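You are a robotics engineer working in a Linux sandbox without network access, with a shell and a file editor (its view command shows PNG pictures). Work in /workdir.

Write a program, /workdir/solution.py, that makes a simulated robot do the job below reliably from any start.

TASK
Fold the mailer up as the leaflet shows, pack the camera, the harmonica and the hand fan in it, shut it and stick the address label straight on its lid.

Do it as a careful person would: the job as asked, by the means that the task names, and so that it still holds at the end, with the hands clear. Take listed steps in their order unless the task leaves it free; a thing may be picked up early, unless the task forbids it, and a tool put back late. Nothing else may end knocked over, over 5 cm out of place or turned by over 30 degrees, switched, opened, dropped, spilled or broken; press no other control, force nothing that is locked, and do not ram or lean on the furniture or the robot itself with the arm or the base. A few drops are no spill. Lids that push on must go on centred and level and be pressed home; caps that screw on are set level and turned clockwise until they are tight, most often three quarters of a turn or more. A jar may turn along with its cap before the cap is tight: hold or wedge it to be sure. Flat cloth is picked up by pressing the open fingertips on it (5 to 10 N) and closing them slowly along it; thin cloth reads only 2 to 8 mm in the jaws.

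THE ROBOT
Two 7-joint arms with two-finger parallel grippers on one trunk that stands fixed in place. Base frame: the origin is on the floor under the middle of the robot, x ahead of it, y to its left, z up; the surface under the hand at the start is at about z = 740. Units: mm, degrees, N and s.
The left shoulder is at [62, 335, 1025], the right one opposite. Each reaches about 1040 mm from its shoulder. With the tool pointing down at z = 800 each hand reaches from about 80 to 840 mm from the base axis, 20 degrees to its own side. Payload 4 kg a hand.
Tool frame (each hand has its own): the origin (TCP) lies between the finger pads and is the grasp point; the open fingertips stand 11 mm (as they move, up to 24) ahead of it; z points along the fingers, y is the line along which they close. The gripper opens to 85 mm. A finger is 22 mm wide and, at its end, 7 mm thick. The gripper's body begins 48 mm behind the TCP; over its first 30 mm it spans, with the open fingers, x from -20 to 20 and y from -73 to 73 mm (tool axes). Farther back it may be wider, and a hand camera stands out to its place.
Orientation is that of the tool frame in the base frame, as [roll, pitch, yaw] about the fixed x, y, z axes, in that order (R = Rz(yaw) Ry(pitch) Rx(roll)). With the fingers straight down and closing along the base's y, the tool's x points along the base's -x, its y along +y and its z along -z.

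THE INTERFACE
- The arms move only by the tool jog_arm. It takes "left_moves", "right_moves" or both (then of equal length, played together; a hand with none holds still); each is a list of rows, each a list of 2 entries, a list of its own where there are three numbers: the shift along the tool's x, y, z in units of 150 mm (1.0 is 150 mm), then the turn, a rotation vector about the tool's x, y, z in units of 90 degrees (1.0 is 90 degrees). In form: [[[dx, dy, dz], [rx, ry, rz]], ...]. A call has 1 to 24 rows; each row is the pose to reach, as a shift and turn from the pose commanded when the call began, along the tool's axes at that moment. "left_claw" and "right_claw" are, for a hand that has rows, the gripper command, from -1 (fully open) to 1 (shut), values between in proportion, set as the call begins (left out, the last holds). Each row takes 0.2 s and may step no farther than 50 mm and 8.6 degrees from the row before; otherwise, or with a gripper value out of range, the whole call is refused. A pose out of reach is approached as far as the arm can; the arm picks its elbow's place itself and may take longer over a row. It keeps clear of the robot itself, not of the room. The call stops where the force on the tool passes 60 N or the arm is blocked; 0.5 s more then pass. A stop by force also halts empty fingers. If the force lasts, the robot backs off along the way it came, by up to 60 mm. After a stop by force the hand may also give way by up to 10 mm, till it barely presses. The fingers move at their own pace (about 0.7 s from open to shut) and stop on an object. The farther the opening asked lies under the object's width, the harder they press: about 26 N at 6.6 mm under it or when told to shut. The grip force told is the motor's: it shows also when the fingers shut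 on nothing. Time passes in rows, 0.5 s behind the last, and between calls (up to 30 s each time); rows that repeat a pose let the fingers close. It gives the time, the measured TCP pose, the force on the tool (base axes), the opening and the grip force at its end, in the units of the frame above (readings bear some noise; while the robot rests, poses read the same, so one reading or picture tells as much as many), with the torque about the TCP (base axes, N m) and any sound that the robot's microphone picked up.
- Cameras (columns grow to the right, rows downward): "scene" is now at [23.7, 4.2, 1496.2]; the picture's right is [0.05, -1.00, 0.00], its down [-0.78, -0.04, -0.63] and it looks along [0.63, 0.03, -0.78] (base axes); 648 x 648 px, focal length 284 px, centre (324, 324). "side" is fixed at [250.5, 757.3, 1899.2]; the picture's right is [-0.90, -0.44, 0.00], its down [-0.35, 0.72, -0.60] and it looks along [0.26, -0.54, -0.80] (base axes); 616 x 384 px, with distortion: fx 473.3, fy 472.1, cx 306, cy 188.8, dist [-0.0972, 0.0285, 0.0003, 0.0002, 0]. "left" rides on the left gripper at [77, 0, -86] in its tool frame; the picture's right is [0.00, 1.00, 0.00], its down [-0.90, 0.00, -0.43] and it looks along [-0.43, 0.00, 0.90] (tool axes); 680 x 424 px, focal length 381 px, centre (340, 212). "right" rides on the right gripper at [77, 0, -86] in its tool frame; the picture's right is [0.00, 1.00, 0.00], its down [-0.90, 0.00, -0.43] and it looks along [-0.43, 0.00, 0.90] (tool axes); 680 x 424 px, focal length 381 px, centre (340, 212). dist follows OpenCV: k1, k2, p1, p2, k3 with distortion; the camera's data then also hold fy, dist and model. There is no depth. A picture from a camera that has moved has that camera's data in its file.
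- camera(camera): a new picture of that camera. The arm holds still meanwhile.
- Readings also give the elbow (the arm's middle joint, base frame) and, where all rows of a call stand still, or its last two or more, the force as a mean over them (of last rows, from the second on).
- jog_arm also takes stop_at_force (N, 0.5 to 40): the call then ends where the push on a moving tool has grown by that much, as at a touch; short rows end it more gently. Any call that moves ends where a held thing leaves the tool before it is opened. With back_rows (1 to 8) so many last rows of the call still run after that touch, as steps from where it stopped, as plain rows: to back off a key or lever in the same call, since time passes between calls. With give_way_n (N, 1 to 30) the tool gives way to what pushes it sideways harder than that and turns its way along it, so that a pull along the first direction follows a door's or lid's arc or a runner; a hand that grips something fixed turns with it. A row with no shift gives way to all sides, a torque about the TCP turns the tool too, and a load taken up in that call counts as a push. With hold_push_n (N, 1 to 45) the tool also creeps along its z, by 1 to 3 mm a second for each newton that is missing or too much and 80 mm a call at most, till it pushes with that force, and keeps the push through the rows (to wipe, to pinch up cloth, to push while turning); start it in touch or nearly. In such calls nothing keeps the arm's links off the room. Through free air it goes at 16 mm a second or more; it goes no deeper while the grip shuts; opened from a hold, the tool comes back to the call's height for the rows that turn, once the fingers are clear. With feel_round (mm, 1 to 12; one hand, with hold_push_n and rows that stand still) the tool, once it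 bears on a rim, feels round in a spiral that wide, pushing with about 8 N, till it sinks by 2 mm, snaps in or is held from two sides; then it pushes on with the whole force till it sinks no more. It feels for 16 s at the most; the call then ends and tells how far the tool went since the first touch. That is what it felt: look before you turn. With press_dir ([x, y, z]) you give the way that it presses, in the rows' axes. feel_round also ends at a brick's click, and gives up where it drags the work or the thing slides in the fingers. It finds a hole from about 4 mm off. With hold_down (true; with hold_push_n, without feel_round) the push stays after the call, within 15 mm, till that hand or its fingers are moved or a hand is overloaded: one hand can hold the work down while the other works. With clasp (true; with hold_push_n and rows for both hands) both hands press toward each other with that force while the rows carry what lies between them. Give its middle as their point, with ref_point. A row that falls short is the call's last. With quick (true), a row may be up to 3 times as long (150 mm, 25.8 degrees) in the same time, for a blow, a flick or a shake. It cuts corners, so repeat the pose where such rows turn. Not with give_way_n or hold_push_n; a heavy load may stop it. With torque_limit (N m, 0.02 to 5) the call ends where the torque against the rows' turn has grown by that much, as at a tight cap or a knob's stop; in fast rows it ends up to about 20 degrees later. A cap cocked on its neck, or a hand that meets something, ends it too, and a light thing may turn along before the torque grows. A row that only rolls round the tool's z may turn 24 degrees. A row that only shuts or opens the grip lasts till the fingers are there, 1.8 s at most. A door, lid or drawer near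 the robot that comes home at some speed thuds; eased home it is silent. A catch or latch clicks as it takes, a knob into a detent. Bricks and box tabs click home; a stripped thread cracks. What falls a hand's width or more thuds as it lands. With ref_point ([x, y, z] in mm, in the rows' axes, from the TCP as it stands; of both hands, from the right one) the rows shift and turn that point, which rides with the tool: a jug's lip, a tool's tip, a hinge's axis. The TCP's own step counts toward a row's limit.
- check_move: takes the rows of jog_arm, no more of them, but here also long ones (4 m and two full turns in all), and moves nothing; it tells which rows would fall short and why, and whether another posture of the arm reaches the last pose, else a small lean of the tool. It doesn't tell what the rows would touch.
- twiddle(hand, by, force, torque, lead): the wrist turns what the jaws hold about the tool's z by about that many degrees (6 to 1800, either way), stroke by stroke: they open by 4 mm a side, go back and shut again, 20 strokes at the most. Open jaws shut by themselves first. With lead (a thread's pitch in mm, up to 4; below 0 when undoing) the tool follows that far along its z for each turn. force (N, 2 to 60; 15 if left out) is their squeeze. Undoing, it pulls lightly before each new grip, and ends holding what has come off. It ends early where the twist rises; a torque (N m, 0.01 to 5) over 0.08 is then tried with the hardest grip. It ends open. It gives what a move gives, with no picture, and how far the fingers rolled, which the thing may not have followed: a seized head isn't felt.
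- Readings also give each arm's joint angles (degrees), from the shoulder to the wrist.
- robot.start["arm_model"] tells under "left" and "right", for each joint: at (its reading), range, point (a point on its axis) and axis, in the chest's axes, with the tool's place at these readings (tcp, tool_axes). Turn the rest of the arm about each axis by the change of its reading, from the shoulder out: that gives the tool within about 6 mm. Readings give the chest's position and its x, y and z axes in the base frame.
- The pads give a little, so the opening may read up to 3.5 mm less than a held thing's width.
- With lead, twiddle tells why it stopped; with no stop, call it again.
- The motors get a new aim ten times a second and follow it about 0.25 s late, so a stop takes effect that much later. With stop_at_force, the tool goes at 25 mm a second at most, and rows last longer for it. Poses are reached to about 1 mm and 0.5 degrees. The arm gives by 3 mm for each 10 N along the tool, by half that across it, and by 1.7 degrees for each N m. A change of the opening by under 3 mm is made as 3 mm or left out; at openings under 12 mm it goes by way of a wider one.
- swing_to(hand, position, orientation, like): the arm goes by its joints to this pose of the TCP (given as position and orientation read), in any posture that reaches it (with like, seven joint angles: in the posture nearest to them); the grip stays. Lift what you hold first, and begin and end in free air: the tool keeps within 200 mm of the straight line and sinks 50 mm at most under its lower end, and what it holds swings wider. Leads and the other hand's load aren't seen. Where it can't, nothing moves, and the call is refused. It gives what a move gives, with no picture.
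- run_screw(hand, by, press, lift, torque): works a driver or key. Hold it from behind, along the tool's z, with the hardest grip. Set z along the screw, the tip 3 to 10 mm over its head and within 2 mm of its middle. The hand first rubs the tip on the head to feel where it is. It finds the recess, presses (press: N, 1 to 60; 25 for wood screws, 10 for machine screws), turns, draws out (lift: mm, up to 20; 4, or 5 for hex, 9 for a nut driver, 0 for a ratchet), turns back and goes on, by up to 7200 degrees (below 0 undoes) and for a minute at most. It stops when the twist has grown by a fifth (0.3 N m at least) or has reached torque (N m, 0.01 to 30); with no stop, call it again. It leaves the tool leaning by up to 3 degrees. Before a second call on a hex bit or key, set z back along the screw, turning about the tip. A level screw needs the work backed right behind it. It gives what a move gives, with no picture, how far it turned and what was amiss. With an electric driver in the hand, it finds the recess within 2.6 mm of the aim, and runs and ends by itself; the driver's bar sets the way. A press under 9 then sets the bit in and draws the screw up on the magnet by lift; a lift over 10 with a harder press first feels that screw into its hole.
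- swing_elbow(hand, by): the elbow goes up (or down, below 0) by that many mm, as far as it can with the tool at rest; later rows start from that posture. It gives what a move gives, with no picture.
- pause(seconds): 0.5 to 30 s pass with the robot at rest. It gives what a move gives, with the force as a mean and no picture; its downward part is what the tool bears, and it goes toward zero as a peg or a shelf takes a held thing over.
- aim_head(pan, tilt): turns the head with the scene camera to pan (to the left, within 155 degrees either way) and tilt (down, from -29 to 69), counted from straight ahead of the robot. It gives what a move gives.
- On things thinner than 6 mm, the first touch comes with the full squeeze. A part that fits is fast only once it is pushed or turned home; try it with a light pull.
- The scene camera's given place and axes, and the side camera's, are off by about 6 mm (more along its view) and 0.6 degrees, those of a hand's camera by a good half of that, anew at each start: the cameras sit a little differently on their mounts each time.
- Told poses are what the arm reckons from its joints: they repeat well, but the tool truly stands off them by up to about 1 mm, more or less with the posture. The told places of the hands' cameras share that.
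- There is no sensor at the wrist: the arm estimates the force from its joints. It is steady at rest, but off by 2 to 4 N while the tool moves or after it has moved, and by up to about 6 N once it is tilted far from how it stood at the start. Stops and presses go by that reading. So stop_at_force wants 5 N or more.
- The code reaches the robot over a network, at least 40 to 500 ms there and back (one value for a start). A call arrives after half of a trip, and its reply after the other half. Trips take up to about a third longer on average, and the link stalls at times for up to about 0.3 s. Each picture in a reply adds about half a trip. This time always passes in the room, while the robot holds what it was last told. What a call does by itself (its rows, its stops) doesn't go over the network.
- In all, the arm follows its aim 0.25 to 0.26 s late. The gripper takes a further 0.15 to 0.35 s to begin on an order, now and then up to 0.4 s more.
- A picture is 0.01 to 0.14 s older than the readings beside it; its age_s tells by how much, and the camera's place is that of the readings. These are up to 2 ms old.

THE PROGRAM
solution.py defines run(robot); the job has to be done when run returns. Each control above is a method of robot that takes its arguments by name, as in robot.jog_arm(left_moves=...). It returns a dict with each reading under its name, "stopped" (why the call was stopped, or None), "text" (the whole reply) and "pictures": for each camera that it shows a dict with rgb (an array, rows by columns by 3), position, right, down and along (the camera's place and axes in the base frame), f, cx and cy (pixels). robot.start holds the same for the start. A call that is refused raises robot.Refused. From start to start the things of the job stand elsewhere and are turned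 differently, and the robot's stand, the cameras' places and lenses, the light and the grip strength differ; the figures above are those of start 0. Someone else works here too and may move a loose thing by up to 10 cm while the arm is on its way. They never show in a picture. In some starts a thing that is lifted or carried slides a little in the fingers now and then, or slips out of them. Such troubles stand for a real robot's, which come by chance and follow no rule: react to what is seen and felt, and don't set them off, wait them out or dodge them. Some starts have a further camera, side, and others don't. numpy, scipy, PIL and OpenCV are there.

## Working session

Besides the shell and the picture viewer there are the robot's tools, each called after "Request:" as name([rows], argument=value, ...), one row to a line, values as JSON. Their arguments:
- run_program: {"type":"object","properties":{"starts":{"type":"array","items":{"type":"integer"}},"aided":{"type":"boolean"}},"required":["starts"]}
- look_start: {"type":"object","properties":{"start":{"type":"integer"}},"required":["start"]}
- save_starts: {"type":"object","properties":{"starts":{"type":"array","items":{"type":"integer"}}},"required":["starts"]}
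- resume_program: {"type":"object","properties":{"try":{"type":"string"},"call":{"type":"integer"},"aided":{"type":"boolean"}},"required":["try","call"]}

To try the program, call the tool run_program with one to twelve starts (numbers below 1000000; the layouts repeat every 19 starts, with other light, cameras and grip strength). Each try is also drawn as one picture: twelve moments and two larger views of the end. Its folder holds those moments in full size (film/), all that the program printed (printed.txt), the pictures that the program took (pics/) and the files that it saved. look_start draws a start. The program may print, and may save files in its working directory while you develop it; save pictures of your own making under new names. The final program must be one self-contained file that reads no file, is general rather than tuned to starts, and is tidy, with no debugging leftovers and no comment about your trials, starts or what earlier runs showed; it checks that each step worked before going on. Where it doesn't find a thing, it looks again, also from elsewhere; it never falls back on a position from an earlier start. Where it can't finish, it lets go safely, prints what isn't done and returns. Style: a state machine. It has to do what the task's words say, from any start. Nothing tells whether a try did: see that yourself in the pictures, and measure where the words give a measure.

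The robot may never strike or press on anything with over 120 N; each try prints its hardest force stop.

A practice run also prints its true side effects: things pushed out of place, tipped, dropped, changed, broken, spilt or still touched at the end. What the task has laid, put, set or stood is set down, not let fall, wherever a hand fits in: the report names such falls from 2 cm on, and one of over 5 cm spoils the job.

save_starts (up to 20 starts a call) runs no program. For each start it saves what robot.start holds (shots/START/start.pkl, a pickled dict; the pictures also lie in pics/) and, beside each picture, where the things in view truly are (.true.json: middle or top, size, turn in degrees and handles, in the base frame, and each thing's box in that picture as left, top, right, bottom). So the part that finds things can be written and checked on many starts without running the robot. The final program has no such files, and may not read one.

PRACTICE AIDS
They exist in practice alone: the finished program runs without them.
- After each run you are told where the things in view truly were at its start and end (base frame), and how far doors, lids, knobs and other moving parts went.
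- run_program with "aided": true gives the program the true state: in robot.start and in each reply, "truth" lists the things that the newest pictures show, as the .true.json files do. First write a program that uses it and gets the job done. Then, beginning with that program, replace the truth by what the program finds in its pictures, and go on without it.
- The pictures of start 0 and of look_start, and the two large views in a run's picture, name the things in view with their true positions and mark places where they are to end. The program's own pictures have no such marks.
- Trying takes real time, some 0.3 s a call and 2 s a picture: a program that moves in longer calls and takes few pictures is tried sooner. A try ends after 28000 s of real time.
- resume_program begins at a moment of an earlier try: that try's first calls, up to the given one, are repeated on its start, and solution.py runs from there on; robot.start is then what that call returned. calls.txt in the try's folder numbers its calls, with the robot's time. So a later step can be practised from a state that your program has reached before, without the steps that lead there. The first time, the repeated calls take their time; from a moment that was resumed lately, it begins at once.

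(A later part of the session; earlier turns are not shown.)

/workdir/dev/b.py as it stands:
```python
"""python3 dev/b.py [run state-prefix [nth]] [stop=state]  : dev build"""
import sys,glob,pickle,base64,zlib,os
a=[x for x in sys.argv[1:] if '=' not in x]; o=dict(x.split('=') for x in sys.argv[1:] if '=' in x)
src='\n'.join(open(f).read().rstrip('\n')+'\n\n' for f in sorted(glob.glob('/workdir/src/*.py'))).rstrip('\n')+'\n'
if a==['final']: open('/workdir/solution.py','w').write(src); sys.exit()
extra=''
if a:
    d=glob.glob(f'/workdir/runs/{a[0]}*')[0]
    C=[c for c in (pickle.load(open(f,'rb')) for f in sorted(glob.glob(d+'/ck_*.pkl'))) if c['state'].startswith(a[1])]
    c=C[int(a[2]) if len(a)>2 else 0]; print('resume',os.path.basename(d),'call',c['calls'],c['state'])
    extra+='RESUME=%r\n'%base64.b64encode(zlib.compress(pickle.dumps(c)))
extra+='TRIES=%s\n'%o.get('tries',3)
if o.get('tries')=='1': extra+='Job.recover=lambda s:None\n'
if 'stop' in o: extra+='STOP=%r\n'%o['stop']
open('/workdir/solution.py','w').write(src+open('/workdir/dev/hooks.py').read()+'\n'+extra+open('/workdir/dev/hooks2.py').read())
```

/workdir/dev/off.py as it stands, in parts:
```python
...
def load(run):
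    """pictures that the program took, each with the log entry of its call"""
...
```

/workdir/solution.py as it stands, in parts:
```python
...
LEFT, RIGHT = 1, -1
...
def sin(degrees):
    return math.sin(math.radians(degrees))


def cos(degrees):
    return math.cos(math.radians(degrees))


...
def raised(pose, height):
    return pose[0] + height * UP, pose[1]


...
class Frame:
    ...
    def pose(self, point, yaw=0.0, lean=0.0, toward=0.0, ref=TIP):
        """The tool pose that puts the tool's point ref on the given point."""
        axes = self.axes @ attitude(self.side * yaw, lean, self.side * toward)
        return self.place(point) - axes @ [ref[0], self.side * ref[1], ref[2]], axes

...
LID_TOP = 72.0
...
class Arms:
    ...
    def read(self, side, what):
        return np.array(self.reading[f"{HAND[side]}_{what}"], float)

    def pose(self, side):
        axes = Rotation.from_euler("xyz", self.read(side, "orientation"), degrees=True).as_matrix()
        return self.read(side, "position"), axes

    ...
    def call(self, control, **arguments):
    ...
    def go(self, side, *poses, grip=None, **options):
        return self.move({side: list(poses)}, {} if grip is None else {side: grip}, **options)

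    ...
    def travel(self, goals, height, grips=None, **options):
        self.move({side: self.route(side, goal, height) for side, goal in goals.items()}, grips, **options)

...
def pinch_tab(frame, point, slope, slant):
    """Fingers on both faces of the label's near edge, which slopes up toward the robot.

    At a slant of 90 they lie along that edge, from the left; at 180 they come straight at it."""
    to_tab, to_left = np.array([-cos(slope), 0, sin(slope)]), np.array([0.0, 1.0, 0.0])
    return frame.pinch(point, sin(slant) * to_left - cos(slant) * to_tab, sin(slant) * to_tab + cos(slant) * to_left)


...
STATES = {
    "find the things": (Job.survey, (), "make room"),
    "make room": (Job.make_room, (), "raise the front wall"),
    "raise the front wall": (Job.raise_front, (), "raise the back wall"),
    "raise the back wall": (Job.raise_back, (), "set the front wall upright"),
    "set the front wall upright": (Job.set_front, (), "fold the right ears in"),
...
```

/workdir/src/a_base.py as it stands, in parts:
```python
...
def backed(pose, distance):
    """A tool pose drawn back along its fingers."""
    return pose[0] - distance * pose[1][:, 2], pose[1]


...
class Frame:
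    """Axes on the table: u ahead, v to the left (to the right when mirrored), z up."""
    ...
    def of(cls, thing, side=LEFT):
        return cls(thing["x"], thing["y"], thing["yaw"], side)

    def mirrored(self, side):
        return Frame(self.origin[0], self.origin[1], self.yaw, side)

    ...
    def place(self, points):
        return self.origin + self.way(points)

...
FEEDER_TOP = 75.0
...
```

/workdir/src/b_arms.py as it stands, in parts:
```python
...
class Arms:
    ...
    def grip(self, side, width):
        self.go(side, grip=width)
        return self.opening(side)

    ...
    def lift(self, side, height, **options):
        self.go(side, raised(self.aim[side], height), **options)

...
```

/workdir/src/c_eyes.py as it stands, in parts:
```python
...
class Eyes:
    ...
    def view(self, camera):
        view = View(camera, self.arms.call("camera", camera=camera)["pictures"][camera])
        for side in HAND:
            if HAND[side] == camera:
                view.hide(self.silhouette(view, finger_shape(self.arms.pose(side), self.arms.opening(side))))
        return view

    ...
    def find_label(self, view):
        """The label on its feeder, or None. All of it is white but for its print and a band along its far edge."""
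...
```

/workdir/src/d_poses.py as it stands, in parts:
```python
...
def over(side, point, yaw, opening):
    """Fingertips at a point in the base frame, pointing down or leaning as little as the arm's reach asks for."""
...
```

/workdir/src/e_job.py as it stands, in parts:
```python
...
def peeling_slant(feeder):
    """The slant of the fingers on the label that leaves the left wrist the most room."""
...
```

View /workdir/runs/071_start7/film.png

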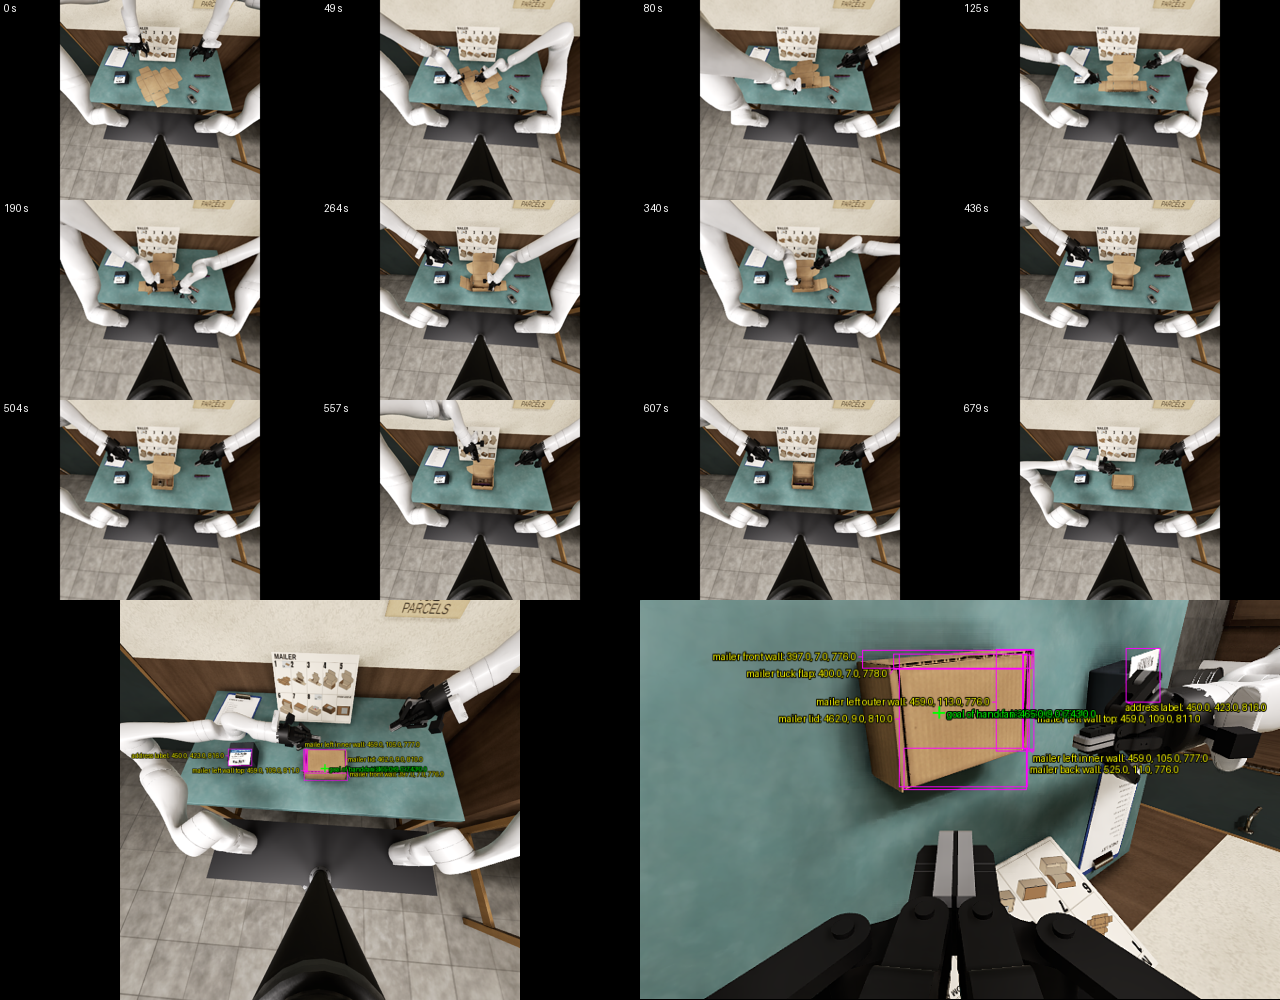

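```bash
cd /workdir && python3 - <<'E'
s=open('dev/b.py').read()
s=s.replace("open('/workdir/solution.py','w').write(src+open('/workdir/dev/hooks.py').read()+'\\n'+extra+","if 'x' in o: extra+=open('/workdir/dev/'+o['x']+'.py').read()+'\\n'\nopen('/workdir/solution.py','w').write(src+open('/workdir/dev/hooks.py').read()+'\\n'+extra+")
open('dev/b.py','w').write(s)
E
cat > dev/x.py <<'E'
from PIL import Image
def snap(job,name,cam='right'):
    Image.fromarray(np.asarray(job.arms.call('camera',camera=cam)['pictures'][cam]['rgb'])).save(name+'.png')
def stick(self):
    arms, box, hold = self.arms, self.box(), self.hold
    print(hold)
    arms.travel({RIGHT:self.box(RIGHT).pose((50,130,100),0,80,90)},150)
    def at(a,b,c):
        tab=hold['along']-15
        return pinch_tab(box,(45-30*cos(a)-30*cos(b)-tab*cos(c),hold['across'],LID_TOP+30*sin(a)+30*sin(b)+tab*sin(c)),c,hold['slant'])
    arms.go(LEFT, raised(at(62,62,62),25),step=15); snap(self,'a0')
    for i,k in enumerate([(62,62,62),(45,56,70),(30,48,78),(15,40,85),(0,31,90),(0,15,90)]):
        arms.go(LEFT,at(*k),step=3); snap(self,'a%d'%(i+1))
    raise SystemExit
STATES['stick the label on']=(stick,(),None)
E
python3 dev/b.py 071_start16 "stick the" tries=1 x=x
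```

```text
resume 071_start16 call 353 stick the label on
```

Request:
resume_program(try="071_start16", call=353, aided=true)

```text
start 16: the program ran to its end; ended at 679 s after 15 calls; force stops 0; side effects: return label is still touched; picture: runs/072_start16/film.png
truly, at the start (base frame, mm): mailer middle [558.0, -21.0, 741.0], turned -81.0 degrees; camera middle [472.0, -376.0, 750.0], turned -57.0 degrees; mailer inside top [561.0, -21.0, 743.0], turned -81.0 degrees; harmonica middle [590.0, -376.0, 749.0], turned 67.0 degrees; hand fan middle [703.0, -282.0, 748.0], turned 92.0 degrees; address label middle [529.0, 433.0, 815.0], turned -70.0 degrees; mailer right front ear middle [481.0, -163.0, 741.0], turned to -0.0 degrees (shut 90.0, open 0.0); mailer left front ear middle [442.0, 91.0, 741.0], turned to -0.0 degrees (shut 90.0, open 0.0); mailer right inner wall middle [590.0, -232.0, 741.0], turned to 0.0 degrees (shut 90.0, open 0.0); mailer right wall top middle [584.0, -195.0, 741.0], turned to 0.0 degrees (shut 90.0, open 0.0); mailer left outer wall middle [537.0, 115.0, 741.0], turned to 0.0 degrees (shut 90.0, open 0.0); mailer front wall middle [460.0, -36.0, 741.0], turned to 0.0 degrees (shut 90.0, open 0.0); mailer right outer wall middle [578.0, -158.0, 741.0], turned to 0.0 degrees (shut 90.0, open 0.0); mailer left wall top middle [531.0, 153.0, 741.0], turned to 0.0 degrees (shut 90.0, open 0.0); mailer left inner wall middle [525.0, 189.0, 741.0], turned to 0.0 degrees (shut 90.0, open 0.0); mailer left back ear middle [634.0, 121.0, 741.0], turned to 0.0 degrees (shut 90.0, open 0.0)
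truly, at the end (base frame, mm): mailer middle [479.0, 4.0, 741.0], turned -92.0 degrees; camera middle [472.0, 33.0, 753.0], turned -1.0 degrees; mailer inside top [483.0, 4.0, 743.0], turned -92.0 degrees; harmonica middle [475.0, -28.0, 752.0], turned 178.0 degrees; hand fan middle [464.0, 8.0, 771.0], turned 89.0 degrees; address label middle [478.0, 4.0, 831.0], turned -91.0 degrees; mailer lid middle [479.0, 4.0, 809.0], turned to 89.9 degrees (shut 90.0, open 0.0); mailer left wall top middle [481.0, 104.0, 811.0], turned to 89.5 degrees (shut 90.0, open 0.0); mailer right wall top middle [476.0, -96.0, 810.0], turned to 92.9 degrees (shut 90.0, open 0.0); mailer left lid wing middle [481.0, 95.0, 784.0], turned to 92.9 degrees (shut 90.0, open 0.0); mailer right back ear middle [510.0, -97.0, 774.0], turned to 89.6 degrees (shut 90.0, open 0.0); mailer left inner wall middle [481.0, 101.0, 777.0], turned to 89.9 degrees (shut 90.0, open 0.0); mailer left front ear middle [446.0, 105.0, 775.0], turned to 89.6 degrees (shut 90.0, open 0.0); mailer left outer wall middle [482.0, 108.0, 776.0], turned to 89.6 degrees (shut 90.0, open 0.0); mailer right outer wall middle [476.0, -99.0, 776.0], turned to 89.6 degrees (shut 90.0, open 0.0); mailer right lid wing middle [476.0, -86.0, 784.0], turned to 93.8 degrees (shut 90.0, open 0.0)
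truly, parts that move: mailer right front ear turns from 90 (shut) to 0 (open) degrees: -0 at the start, -78 to 168.9 on the way, 89.6 at the end; mailer left front ear turns from 90 (shut) to 0 (open) degrees: -0 at the start, -78 to 168.3 on the way, 89.6 at the end; mailer right inner wall turns from 90 (shut) to 0 (open) degrees: 0 at the start, 0 to 101.5 on the way, 86.5 at the end; mailer right wall top turns from 90 (shut) to 0 (open) degrees: 0 at the start, 0 to 99.4 on the way, 92.9 at the end; mailer left outer wall turns from 90 (shut) to 0 (open) degrees: 0 at the start, 0 to 90.4 on the way, 89.6 at the end; mailer front wall turns from 90 (shut) to 0 (open) degrees: 0 at the start, 0 to 161.2 on the way, 89.2 at the end; mailer right outer wall turns from 90 (shut) to 0 (open) degrees: 0 at the start, 0 to 90.4 on the way, 89.6 at the end; mailer left wall top turns from 90 (shut) to 0 (open) degrees: 0 at the start, -1.2 to 98.3 on the way, 89.5 at the end
stick the label on #353 t664
{'along': np.float64(41.309101835088676), 'across': np.float64(22.04830839296321), 'slant': np.float64(108.72850252421287)}
FAILS []
```

```bash
cd /workdir && python3 dev/lg.py 072 354 368 "address label" | sed 's/address label/lab/'; python3 - <<'E'
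from PIL import Image
ims=[Image.open(f'/workdir/runs/072_start16/a{i}.png').rotate(-90,expand=True).crop((60,130,424,480)) for i in range(7)]
W=Image.new('RGB',(364*4,700))
for i,m in enumerate(ims): W.paste(m,(i%4*364,i//4*350))
W.save('/workdir/v/a.png')
E
```

```text
354 jog L(10 24 199) w0.4 f(-2 -5 -1) R(50 -129 100) w0.0 f(1 -5 0) M(1 -2 1 -0) lab(10 -4 163 -90) 
355 jog L(4 22 173) w0.4 f(-2 -7 -1) M(1 -2 1 -0) lab(19 -1 135 -94) 
357 jog L(4 22 148) w0.4 f(-2 -6 0) M(1 -2 1 -0) lab(18 -1 114 -91) 
359 jog L(-2 22 143) w0.4 f(-2 -4 -0) M(1 -2 1 -0) lab(10 -2 110 -104) 
361 jog L(-6 22 135) w0.4 f(-1 -4 -0) M(1 -2 1 -0) lab(10 -1 106 -90) 
363 jog L(-10 22 125) w0.4 f(-0 -5 -1) M(1 -2 1 -0) lab(6 -1 101 -89) 
365 jog L(-11 22 114) w0.4 f(-2 -6 -1) M(1 -2 1 -0) lab(3 -1 95 -89) 
367 jog L(-14 22 106) w0.4 f(-0 -5 -1) M(1 -2 1 -0) lab(0 -2 91 -89) 
```

View /workdir/v/a.png

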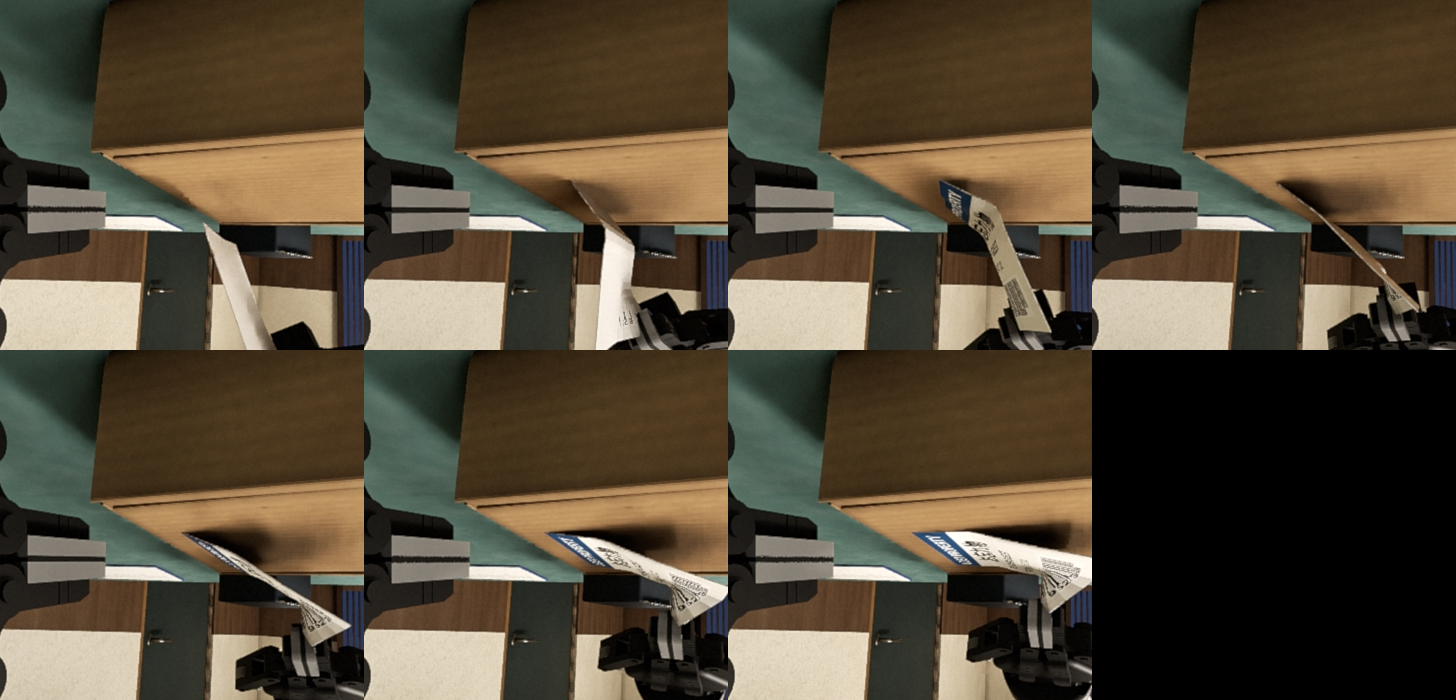

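```bash
cd /workdir && cat shots/*/pics/*.true.json | grep -o '"name": "[^"]*"' | sort | uniq -c | sort -rn | head -40; grep -l "return label" -r runs/*/ 2>/dev/null | head; ls runs/072_start16 runs/072_start16/film
```

```text
     76 "name": "mailer"
     76 "name": "mailer left wall top"
     76 "name": "mailer left outer wall"
     76 "name": "mailer inside"
     76 "name": "harmonica"
     76 "name": "hand fan"
     76 "name": "camera"
     76 "name": "address label"
     72 "name": "mailer left back ear"
     68 "name": "mailer left inner wall"
     64 "name": "mailer left front ear"
     56 "name": "mailer back wall"
     52 "name": "mailer right inner wall"
     48 "name": "mailer front wall"
     44 "name": "mailer right wall top"
     40 "name": "mailer left lid wing"
     36 "name": "mailer right outer wall"
     36 "name": "mailer right front ear"
     28 "name": "mailer lid"
     16 "name": "mailer tuck flap"
     16 "name": "mailer right lid wing"
     16 "name": "mailer right back ear"
     16 "name": "label feeder"
runs/072_start16:
a0.png
a1.png
a2.png
a3.png
a4.png
a5.png
a6.png
calls.txt
ck_0353.pkl
film
film.png
log.jsonl
out.txt
pics
printed.txt
solution.py

runs/072_start16/film:
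00_0s.png
01_30s.png
02_62s.png
03_102s.png
04_135s.png
05_171s.png
06_214s.png
07_270s.png
08_339s.png
09_474s.png
10_594s.png
11_679s.png
```

View /workdir/runs/072_start16/film.png

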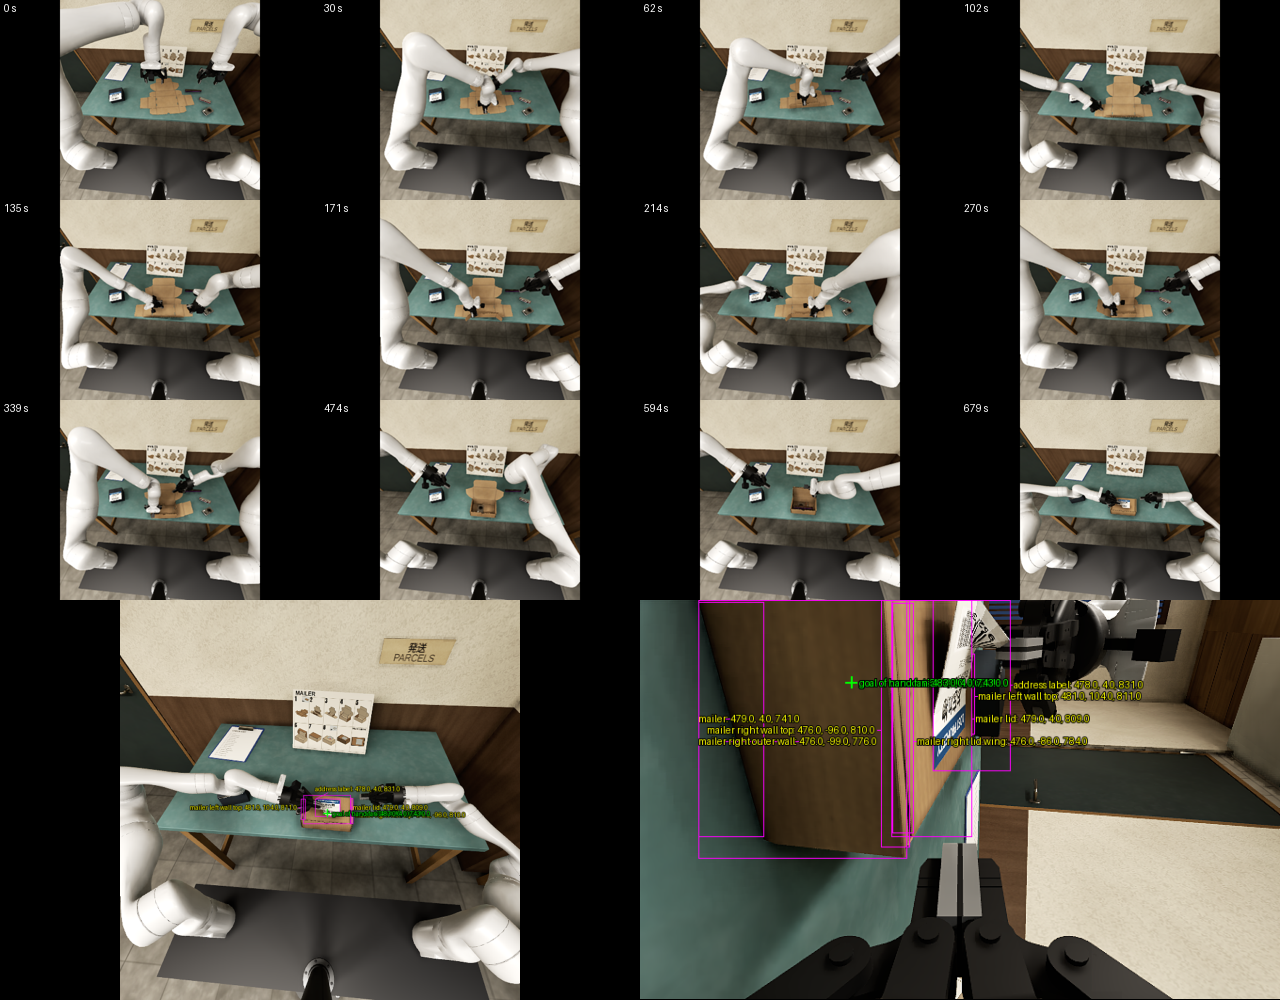

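```bash
cd /workdir && cat > dev/x.py <<'E'
from PIL import Image
def snap(job,name,cam='right'):
    Image.fromarray(np.asarray(job.arms.call('camera',camera=cam)['pictures'][cam]['rgb'])).save(name+'.png')
def peel(self):
    arms, eyes = self.arms, self.eyes
    point = Frame.of(self.label).place((-60, 0, FEEDER_TOP + 110))
    arms.travel({LEFT: over(LEFT, point, 0, 85)}, 200, {LEFT: 85})
    self.label = eyes.find_label(eyes.view("left"))
    feeder = Frame.of(self.label)
    slant = peeling_slant(feeder); print(self.label,slant)
    arms.travel({RIGHT:feeder.mirrored(RIGHT).pose((40,160,130),0,72,90)},200)
    def at(middle, tab):
        point = (15 - 30 * cos(middle) - 22 * cos(tab), 24, FEEDER_TOP + 30 * sin(middle) + 22 * sin(tab))
        return pinch_tab(feeder, point, tab, slant)
    arms.travel({LEFT: backed(at(0, 2), 55)}, 170, {LEFT: 22})
    arms.go(LEFT, at(0, 2), step=12, stop_at_force=8)
    arms.grip(LEFT, 0); snap(self,'a0')
    arms.go(LEFT, *(at(0, tab) for tab in range(10, 91, 10))); snap(self,'a1')
    for i,m in enumerate((20,35,50,65,80,90)):
        arms.go(LEFT, at(m, 90), step=3); snap(self,'a%d'%(i+2))
    for i in range(4):
        arms.lift(LEFT,10,step=3); snap(self,'a%d'%(i+8))
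    raise SystemExit
STATES['peel the label']=(peel,(),None)
E
python3 dev/b.py 071_start7 "peel the" tries=1 x=x
```

```text
resume 071_start7 call 352 peel the label
```

Request:
resume_program(try="071_start7", call=352, aided=true)

```text
start 7: the program ran to its end; ended at 683 s after 29 calls; force stops 0; side effects: return label is still touched; picture: runs/073_start7/film.png
truly, at the start (base frame, mm): mailer middle [448.0, 117.0, 741.0], turned -150.0 degrees; camera middle [310.0, -281.0, 750.0], turned 32.0 degrees; mailer inside top [450.0, 113.0, 743.0], turned -150.0 degrees; harmonica middle [423.0, -309.0, 749.0], turned -123.0 degrees; hand fan middle [588.0, -410.0, 748.0], turned 93.0 degrees; address label middle [444.0, 424.0, 815.0], turned -84.0 degrees; mailer left outer wall middle [567.0, 186.0, 741.0], turned to 0.0 degrees (shut 90.0, open 0.0); mailer left front ear middle [511.0, 265.0, 741.0], turned to -0.0 degrees (shut 90.0, open 0.0); mailer left wall top middle [600.0, 205.0, 741.0], turned to 0.0 degrees (shut 90.0, open 0.0); mailer front wall middle [399.0, 201.0, 741.0], turned to 0.0 degrees (shut 90.0, open 0.0); mailer left inner wall middle [632.0, 223.0, 741.0], turned to 0.0 degrees (shut 90.0, open 0.0); mailer left back ear middle [608.0, 97.0, 741.0], turned to 0.0 degrees (shut 90.0, open 0.0); mailer right lid wing middle [444.0, -112.0, 741.0], turned to 0.0 degrees (shut 90.0, open 0.0); mailer tuck flap middle [593.0, -133.0, 741.0], turned to -0.0 degrees (shut 90.0, open 0.0); mailer back wall middle [497.0, 31.0, 741.0], turned to -0.0 degrees (shut 90.0, open 0.0); mailer lid middle [546.0, -53.0, 741.0], turned to -0.0 degrees (shut 90.0, open 0.0)
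truly, at the end (base frame, mm): mailer middle [461.0, 9.0, 741.0], turned -88.0 degrees; camera middle [456.0, 35.0, 753.0], turned 2.0 degrees; mailer inside top [465.0, 9.0, 743.0], turned -88.0 degrees; harmonica middle [463.0, -24.0, 752.0], turned 2.0 degrees; hand fan middle [450.0, 10.0, 771.0], turned 92.0 degrees; address label middle [458.0, 422.0, 870.0], turned -84.0 degrees; label feeder middle [482.0, 428.0, 777.0], turned -84.0 degrees; mailer left wall top middle [459.0, 109.0, 811.0], turned to 88.6 degrees (shut 90.0, open 0.0); mailer left back ear middle [493.0, 110.0, 774.0], turned to 89.6 degrees (shut 90.0, open 0.0); mailer left outer wall middle [459.0, 113.0, 776.0], turned to 89.6 degrees (shut 90.0, open 0.0); mailer left inner wall middle [459.0, 105.0, 777.0], turned to 90.8 degrees (shut 90.0, open 0.0); mailer left lid wing middle [459.0, 99.0, 784.0], turned to 93.7 degrees (shut 90.0, open 0.0); mailer left front ear middle [423.0, 108.0, 775.0], turned to 89.6 degrees (shut 90.0, open 0.0); mailer lid middle [462.0, 9.0, 810.0], turned to 89.4 degrees (shut 90.0, open 0.0); mailer back wall middle [525.0, 11.0, 776.0], turned to 91.1 degrees (shut 90.0, open 0.0); mailer tuck flap middle [400.0, 7.0, 778.0], turned to 90.3 degrees (shut 90.0, open 0.0)
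truly, parts that move: mailer left outer wall turns from 90 (shut) to 0 (open) degrees: 0 at the start, 0 to 90.4 on the way, 89.6 at the end; mailer left front ear turns from 90 (shut) to 0 (open) degrees: -0 at the start, -78.4 to 168.5 on the way, 89.6 at the end; mailer left wall top turns from 90 (shut) to 0 (open) degrees: 0 at the start, -1.2 to 98.2 on the way, 88.6 at the end; mailer front wall turns from 90 (shut) to 0 (open) degrees: 0 at the start, 0 to 161.3 on the way, 89.2 at the end; mailer left inner wall turns from 90 (shut) to 0 (open) degrees: 0 at the start, 0 to 106.3 on the way, 90.8 at the end; mailer left back ear turns from 90 (shut) to 0 (open) degrees: 0 at the start, -2.7 to 90 on the way, 89.6 at the end; mailer right lid wing turns from 90 (shut) to 0 (open) degrees: 0 at the start, 0 to 166.2 on the way, 94.6 at the end; mailer tuck flap turns from 90 (shut) to 0 (open) degrees: -0 at the start, -0.6 to 113.3 on the way, 90.3 at the end
peel the label #352 t648
{'x': np.float64(443.52691113453886), 'y': np.float64(423.57010421627245), 'yaw': np.float64(6.433888734013889)} 100
FAILS []
```

```bash
cd /workdir && cat runs/073*/out.txt; python3 dev/lg.py 073 354 390 "address label","label feeder" | sed 's/address label/lab/; s/M([^)]*)//'; cat > dev/side.py <<'E'
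import sys,glob
from PIL import Image
d=glob.glob(f'/workdir/runs/{sys.argv[1]}*')[0]; box=tuple(map(int,sys.argv[2].split(','))); n=len(glob.glob(d+'/a*.png'))
ims=[Image.open(f'{d}/a{i}.png').rotate(90,expand=True).crop(box) for i in range(n)]; w,h=ims[0].size; c=min(n,1400//w)
W=Image.new('RGB',(w*c,h*((n+c-1)//c)))
for i,m in enumerate(ims): W.paste(m,(i%c*w,i//c*h))
W.save('/workdir/v/a.png')
E
python3 dev/side.py 073 20,180,340,460
```

```text
peel the label #352 t648
{'x': np.float64(443.52691113453886), 'y': np.float64(423.57010421627245), 'yaw': np.float64(6.433888734013889)} 100
355 jog R(48 259 130) w0.0 f(-2 0 1)  lab(-4 415 75 -86) label feeder(34 418 37 -86) 
356 jog L(-57 489 76) w22.4 f(2 2 2)  lab(-4 415 75 -86) label feeder(34 418 37 -86) 
357 jog L(-42 435 75) w22.4 f(0 1 2)  lab(-4 415 75 -86) label feeder(34 418 37 -86) 
358 jog L(-43 435 75) w0.4 f(0 1 2)  lab(-4 415 75 -86) label feeder(34 418 37 -86) 
360 jog L(-21 437 97) w0.4 f(3 1 3)  lab(-2 415 90 -86) label feeder(34 418 37 -86) 
362 jog L(-21 437 108) w0.4 f(-2 -2 -0)  lab(-2 415 95 -86) label feeder(34 418 37 -86) 
364 jog L(-16 438 114) w0.4 f(1 1 -0)  lab(2 414 98 -87) label feeder(34 418 37 -86) 
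366 jog L(-10 438 120) w0.4 f(0 1 1)  lab(6 414 101 -88) label feeder(34 418 37 -86) 
368 jog L(-4 439 124) w0.4 f(0 0 2)  lab(12 414 103 -88) label feeder(34 418 37 -86) 
370 jog L(4 439 126) w0.4 f(-0 -1 1)  lab(19 413 105 -88) label feeder(34 418 37 -86) 
372 jog L(9 440 126) w0.4 f(-1 1 1)  lab(24 415 105 -88) label feeder(34 418 37 -86) 
374 jog L(9 440 137) w0.4 f(1 -0 0)  lab(21 414 110 -89) label feeder(34 418 37 -86) 
376 jog L(9 440 146) w0.4 f(0 1 1)  lab(19 414 115 -90) label feeder(34 418 37 -86) 
378 jog L(9 440 156) w0.4 f(1 1 1)  lab(15 413 121 -89) label feeder(34 418 37 -86) 
380 jog L(9 440 166) w0.4 f(-1 0 2)  lab(10 413 130 -86) label feeder(34 418 37 -86) 
```

View /workdir/v/a.png

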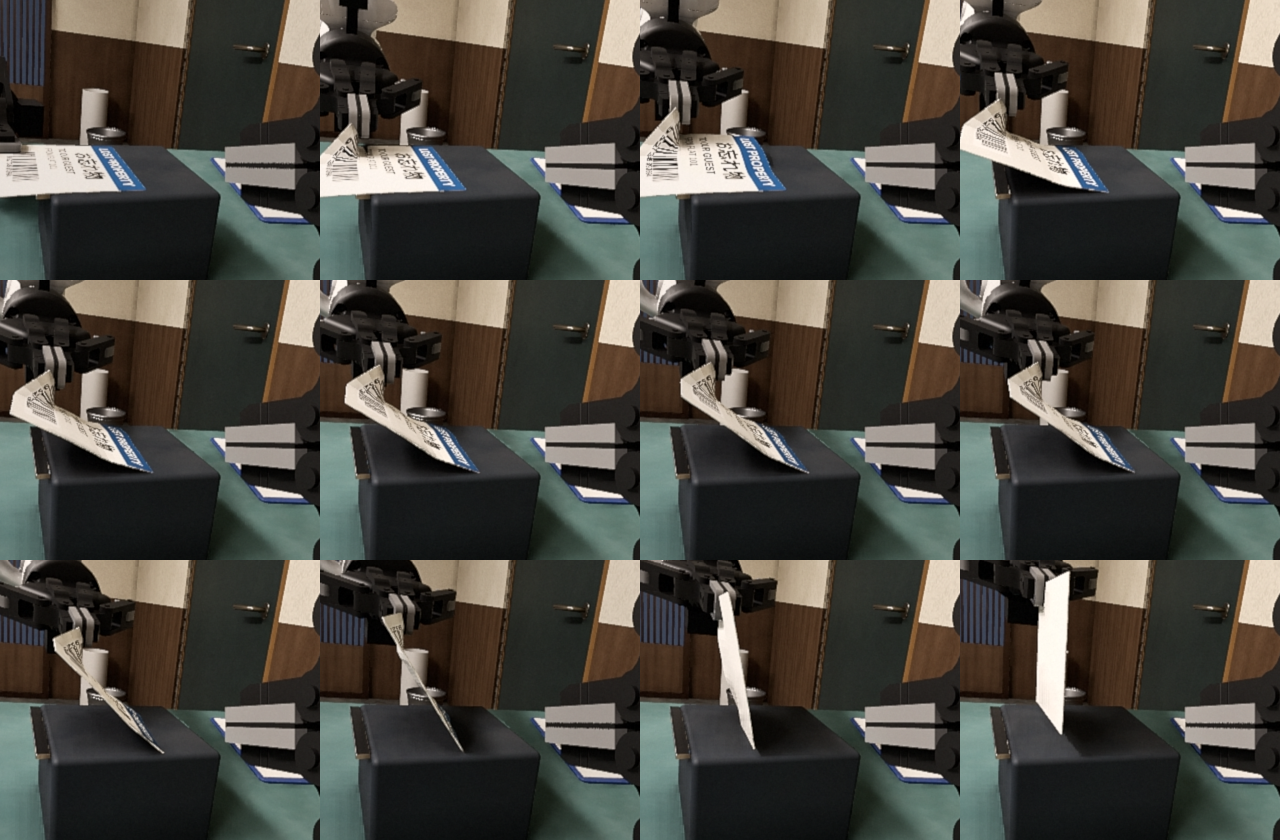

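```bash
cd /workdir && cat > dev/jt.py <<'E'
import sys,json,glob
d=glob.glob(f'/workdir/runs/{sys.argv[1]}*')[0]; a,b=int(sys.argv[2]),int(sys.argv[3]); h=sys.argv[4]; last=None
for l in open(d+'/log.jsonl'):
    e=json.loads(l); q=e.get(h+'_joint angles')
    if q and a<=e['n']<=b and (last is None or max(abs(x-y) for x,y in zip(q,last))>2):
        print(e['n'],[round(x) for x in q],'elbow',[round(x) for x in e[h+'_elbow']],'tcp',[round(x) for x in e[h+'_position']]); last=q
E
python3 dev/jt.py 071_start10 290 337 right; echo; python3 dev/jt.py 071_start7 303 332 right; echo;  python3 dev/jt.py 071_start16 296 325 right; python3 - <<'E'
import pickle
s=pickle.load(open('/workdir/shots/0/start.pkl','rb'))
print([j['range'] for j in s['arm_model']['right']['joints']] if 'joints' in s['arm_model']['right'] else s['arm_model']['right'])
E
cat dev/kin.py
```

```text
293 [-64, 50, -96, 100, 15, 64, 150] elbow [190, -619, 1302] tcp [437, -223, 1057]
300 [-47, 76, -76, 85, 13, 58, 146] elbow [329, -635, 1132] tcp [560, -190, 918]
301 [-44, 78, -75, 88, 14, 52, 145] elbow [349, -621, 1122] tcp [557, -151, 896]
302 [-27, 52, -55, 136, 11, -34, 145] elbow [349, -489, 1286] tcp [493, -60, 898]
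304 [-52, 74, -76, 113, 21, 27, 141] elbow [303, -652, 1145] tcp [484, -130, 897]
305 [-62, 72, -82, 110, 17, 40, 144] elbow [239, -686, 1159] tcp [478, -200, 936]
306 [-63, 52, -98, 100, 18, 65, 147] elbow [196, -627, 1291] tcp [436, -223, 1058]
315 [-7, 40, -49, 70, 6, 70, 55] elbow [323, -369, 1351] tcp [544, -38, 1032]
316 [-8, 42, -48, 76, 7, 64, 56] elbow [332, -374, 1343] tcp [541, -38, 989]
318 [-9, 37, -49, 84, 7, 57, 56] elbow [306, -379, 1363] tcp [524, -39, 990]
331 [-9, 23, -52, 124, -65, -18, 138] elbow [219, -362, 1413] tcp [508, -38, 977]
333 [-32, 13, -71, 126, -106, -11, 176] elbow [130, -385, 1436] tcp [467, -67, 1024]
334 [-36, 47, -108, 124, -92, -55, 175] elbow [298, -520, 1316] tcp [465, -75, 1040]
335 [-30, 59, -116, 124, -88, -72, 175] elbow [362, -519, 1249] tcp [466, -77, 1040]

304 [-60, 58, -105, 100, 27, 69, 138] elbow [223, -645, 1251] tcp [437, -220, 1057]
310 [-8, 44, -56, 66, 12, 74, 52] elbow [348, -377, 1329] tcp [550, -34, 1032]
311 [-9, 46, -55, 72, 13, 68, 52] elbow [354, -383, 1321] tcp [546, -34, 990]
313 [-12, 40, -56, 82, 14, 58, 52] elbow [322, -392, 1349] tcp [525, -35, 991]
326 [9, 17, -27, 123, -35, -6, 106] elbow [182, -317, 1427] tcp [508, -34, 978]
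328 [1, 5, -31, 126, -35, 4, 104] elbow [94, -336, 1444] tcp [468, -65, 1025]
329 [-62, 32, -75, 100, -9, 64, 175] elbow [153, -530, 1383] tcp [434, -220, 1059]

297 [22, 17, 47, 103, 132, -88, 37] elbow [180, -288, 1426] tcp [436, -223, 1059]
303 [46, 39, 56, 72, 124, -91, -85] elbow [253, -140, 1347] tcp [544, -40, 1033]
304 [47, 41, 55, 78, 123, -86, -81] elbow [256, -132, 1340] tcp [540, -40, 990]
306 [54, 36, 59, 87, 123, -78, -77] elbow [217, -130, 1360] tcp [522, -40, 992]
319 [-16, 29, -65, 124, 107, 27, -33] elbow [249, -393, 1396] tcp [507, -39, 979]
321 [-36, 18, -81, 126, 83, 19, -13] elbow [152, -410, 1428] tcp [465, -67, 1026]
322 [-50, 77, -127, 100, 49, 86, 114] elbow [311, -653, 1124] tcp [434, -223, 1060]
{'at': [27.11, 41.51, 67.2, 78.94, -37.94, 83.76, -141.56], 'range': [[-175.0, 175.0], [-126.0, 126.0], [-175.0, 175.0], [2.0, 145.0], [-175.0, 175.0], [-117.0, 117.0], [-175.0, 175.0]], 'point': [[60.0, -330.0, -128.4], [62.5, -334.8, 0.0], [189.5, -276.9, 157.5], [316.4, -209.2, 311.2], [481.5, -333.7, 284.7], [564.2, -399.0, 273.2], [564.3, -398.9, 105.7]], 'axis': [[0.0, 0.0, 1.0], [-0.4557, 0.8901, 0.0], [-0.59, -0.302, -0.7488], [0.4379, 0.6595, -0.611], [-0.7789, 0.6177, 0.1084], [0.6214, 0.7835, 0.0002], [-0.0003, -0.0001, 1.0]], 'slides': [False, False, False, False, False, False, False], 'tcp': [564.4, -398.8, -36.3], 'tool_axes': [[-1.0, -0.0005, -0.0003], [-0.0005, 1.0, 0.0001], [0.0003, 0.0001, -1.0]]}
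import pickle,numpy as np,math
from scipy.spatial.transform import Rotation as Rot
AM=pickle.load(open('/workdir/shots/0/start.pkl','rb'))['arm_model']
def rod(a,t):
    K=np.array([[0,-a[2],a[1]],[a[2],0,-a[0]],[-a[1],a[0],0]]); return np.eye(3)+math.sin(t)*K+(1-math.cos(t))*K@K
class Arm:
    def __init__(s,h):
        m=AM[h]; s.h=h; s.at=np.radians(m['at']); s.lo,s.hi=np.radians(m['range']).T
        s.pt=np.array(m['point'])+[0,0,1025]; s.ax=np.array(m['axis']); s.ax/=np.linalg.norm(s.ax,axis=1)[:,None]
        s.tcp=np.array(m['tcp'])+[0,0,1025]; s.R0=np.array(m['tool_axes']).T
    def fk(s,q):
        R=np.eye(3); t=np.zeros(3); P=[];A=[]
        for i in range(7):
            P.append(R@s.pt[i]+t); A.append(R@s.ax[i])
            Ri=rod(s.ax[i],q[i]-s.at[i]); t=t+R@(s.pt[i]-Ri@s.pt[i]); R=R@Ri
        return R@s.tcp+t,R@s.R0,np.array(P),np.array(A)
    def ik(s,p,R,q,it=60):
        q=q.copy()
        for _ in range(it):
            x,Rx,P,A=s.fk(q)
            e=np.r_[(p-x)/300,Rot.from_matrix(R@Rx.T).as_rotvec()]
            J=np.vstack([np.cross(A,x-P).T/300,A.T])
            m=np.radians(20); g=np.maximum(0,s.lo+m-q)-np.maximum(0,q-s.hi+m)
            if np.linalg.norm(e)<1e-3 and _>3: break
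            Jp=J.T@np.linalg.inv(J@J.T+1e-3*np.eye(6))
            dq=Jp@e+(np.eye(7)-Jp@J)@g*0.3
            dq*=min(1,0.2/np.abs(dq).max()); q=np.clip(q+dq,s.lo,s.hi)
        return q,np.linalg.norm(e)*300
if __name__=='__main__':
    a=Arm('right'); x,R,P,A=a.fk(np.radians([39.8, 48.2, 52.1, 117.8, -57.4, 44.3, -123.6])); print(x,P[3])
    print(np.linalg.norm(P[3]-P[1]),np.linalg.norm(P[5]-P[3]),np.linalg.norm(x-P[5]))
```

```bash
cd /workdir && cat > dev/jt2.py <<'E'
"""per state: min j6, extremes of j5/j7/j3, posture at the end"""
import sys,json,glob,re,numpy as np
for r in sys.argv[1:]:
  for d in sorted(glob.glob(f'/workdir/runs/{r}*')):
    S=[(int(m[2]),m[1]) for m in (re.match(r'(\S.*) #(\d+) t',l) for l in open(d+'/out.txt')) if m]+[(9999,'')]
    L=[json.loads(l) for l in open(d+'/log.jsonl')]; o=[]
    for (a,n),(b,_) in zip(S,S[1:]):
        for h,s in (('left',1),('right',-1)):
            Q=np.array([e[h+'_joint angles'] for e in L if a<e['n']<=b and h+'_joint angles' in e])
            if not len(Q): continue
            f=[]
            if Q[:,5].min()<8: f.append('j6min %d'%Q[:,5].min())
            for j,lim in ((0,165),(1,120),(2,165),(3,141),(4,160),(5,112),(6,170)):
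                if np.abs(Q[:,j]).max()>lim: f.append('j%d=%d'%(j+1,Q[np.abs(Q[:,j]).argmax(),j]))
            if Q[-1,5]<0: f.append('END FLIPPED')
            if f: o.append('%s %s: %s'%(n.replace('the ',''),h[0].upper(),' '.join(f)))
    print(d.split('/')[-1],'|',' | '.join(o))
E
python3 dev/jt2.py 071; python3 dev/jt.py 071_start16 0 100 right | cut -c1-90; 
```

```text
071_start10 | find things L: j7=175 | raise back wall L: j6min -7 | set front wall upright L: j6min 2 | raise right wall L: j6min 7 | lock right wall L: j6min -5 END FLIPPED | press walls home L: j6min 6 | fold right wing R: j6min -34 | fold left wing L: j6min -30 | fold tuck flap R: j6min -72 j7=175 END FLIPPED
071_start16 | find things L: j7=175 | raise back wall L: j6min -10 | set front wall upright L: j6min 0 | fold right ears in R: j6min -80 END FLIPPED | fold left ears in R: j6min -80 END FLIPPED | raise left wall R: j6min -35 END FLIPPED | raise right wall L: j6min 5 | raise right wall R: j6min -88 END FLIPPED | lock left wall L: j7=172 | lock left wall R: j6min -101 END FLIPPED | lock right wall L: j6min -8 END FLIPPED | lock right wall R: j6min -95 END FLIPPED | press walls home L: j6min 7 | press walls home R: j6min -89 END FLIPPED | pack camera R: j6min -90 END FLIPPED | pack harmonica R: j6min -92 END FLIPPED | pack hand fan R: j6min -92 END FLIPPED | fold right wing R: j6min -100 END FLIPPED | fold left wing L: j6min -28 | fold left wing R: j6min -91 END FLIPPED | peel label L: j2=124 j7=175 | stick label on L: j6min -5
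071_start2 | find things L: j7=175 | raise front wall R: j6min 0 | raise back wall L: j6min -18 | set front wall upright L: j6min -13 | raise right wall L: j6min -7 | lock left wall L: j7=175 | lock right wall L: j6min -23 j4=142 END FLIPPED | lock right wall R: j7=171 | press walls home L: j7=170 | press walls home R: j7=171
071_start7 | find things L: j7=173 | raise back wall L: j6min -12 | set front wall upright L: j6min -3 | raise right wall L: j6min 1 | lock left wall L: j7=175 | lock right wall L: j6min -10 END FLIPPED | press walls home L: j6min 7 | fold right wing R: j6min -35 | fold left wing L: j6min -31 | fold tuck flap R: j6min -6 j7=175 | peel label L: j2=125 j7=175
1 [-68, 36, -84, 86, 35, 90, 165] elbow [137, -557, 1371] tcp [441, -470, 1064]
4 [-33, 24, -42, 87, -11, 50, 12] elbow [199, -428, 1410] tcp [611, -225, 1080]
7 [-52, 51, -94, 84, 23, 76, 146] elbow [250, -592, 1293] tcp [500, -228, 1080]
10 [-55, 34, -90, 94, 34, 86, 143] elbow [181, -524, 1379] tcp [430, -330, 1051]
12 [-7, 58, -36, 76, -15, 49, 5] elbow [410, -378, 1254] tcp [591, -11, 860]
13 [-7, 64, -38, 77, -13, 43, 7] elbow [432, -384, 1213] tcp [591, -11, 798]
16 [-7, 68, -37, 77, -13, 41, 10] elbow [444, -386, 1187] tcp [591, -11, 763]
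25 [-8, 66, -37, 79, -13, 40, 10] elbow [439, -389, 1199] tcp [584, -15, 771]
26 [-12, 62, -38, 79, -13, 45, 10] elbow [421, -410, 1225] tcp [590, -49, 808]
27 [-18, 56, -38, 76, -13, 57, 10] elbow [386, -443, 1266] tcp [600, -115, 883]
28 [-52, 60, -95, 81, 27, 77, 149] elbow [274, -621, 1242] tcp [532, -251, 1059]
30 [-63, 56, -102, 100, 23, 68, 143] elbow [202, -643, 1267] tcp [431, -231, 1058]
35 [-39, 97, -67, 60, 2, 65, 109] elbow [378, -602, 976] tcp [649, -201, 772]
36 [-34, 97, -68, 65, 1, 55, 108] elbow [402, -571, 977] tcp [648, -120, 773]
44 [-31, 96, -67, 60, 0, 62, 105] elbow [414, -555, 988] tcp [647, -115, 791]
51 [-24, 60, -55, 93, 9, 56, 71] elbow [389, -485, 1237] tcp [448, -108, 841]
53 [-29, 93, -64, 41, -2, 91, 98] elbow [424, -542, 1011] tcp [637, -205, 834]
56 [-63, 55, -102, 101, 23, 67, 142] elbow [206, -640, 1270] tcp [432, -224, 1058]
64 [-10, 16, -32, 124, 3, 34, -19] elbow [174, -356, 1429] tcp [377, -194, 893]
66 [82, 33, 32, 128, -9, 10, -134] elbow [98, -98, 1374] tcp [339, -37, 805]
67 [58, 40, 21, 112, -11, 19, -119] elbow [207, -102, 1347] tcp [443, -30, 783]
69 [86, 25, 39, 123, -3, 23, -135] elbow [80, -150, 1405] tcp [351, -37, 869]
72 [-55, 42, -64, 110, 9, 50, 56] elbow [213, -560, 1342] tcp [435, -269, 910]
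73 [-60, 62, -109, 101, 31, 71, 134] elbow [230, -657, 1229] tcp [431, -225, 1059]
81 [-44, 97, -90, 80, 46, 65, 160] elbow [355, -627, 979] tcp [579, -186, 805]
82 [-41, 99, -88, 82, 48, 60, 158] elbow [368, -611, 967] tcp [575, -149, 779]
83 [-20, 59, -19, 96, 132, -54, 50] elbow [395, -456, 1246] tcp [522, -145, 800]
84 [-20, 60, -17, 92, 134, -57, 49] elbow [400, -462, 1235] tcp [537, -164, 794]
85 [20, 30, -5, 127, 146, -21, 12] elbow [257, -264, 1391] tcp [356, -118, 803]
86 [28, 35, 1, 113, 150, -30, 3] elbow [277, -221, 1368] tcp [418, -62, 803]
88 [17, 35, -1, 114, 152, -31, 11] elbow [291, -265, 1370] tcp [439, -128, 803]
89 [20, 27, 4, 110, 156, -43, 5] elbow [239, -270, 1401] tcp [439, -128, 873]
90 [-8, 14, 7, 102, 139, -80, 29] elbow [158, -350, 1434] tcp [431, -225, 1059]
99 [39, 29, 13, 115, 144, -36, -84] elbow [223, -206, 1392] tcp [396, -60, 842]
100 [36, 34, 10, 117, 139, -30, -78] elbow [251, -197, 1375] tcp [396, -60, 806]
```

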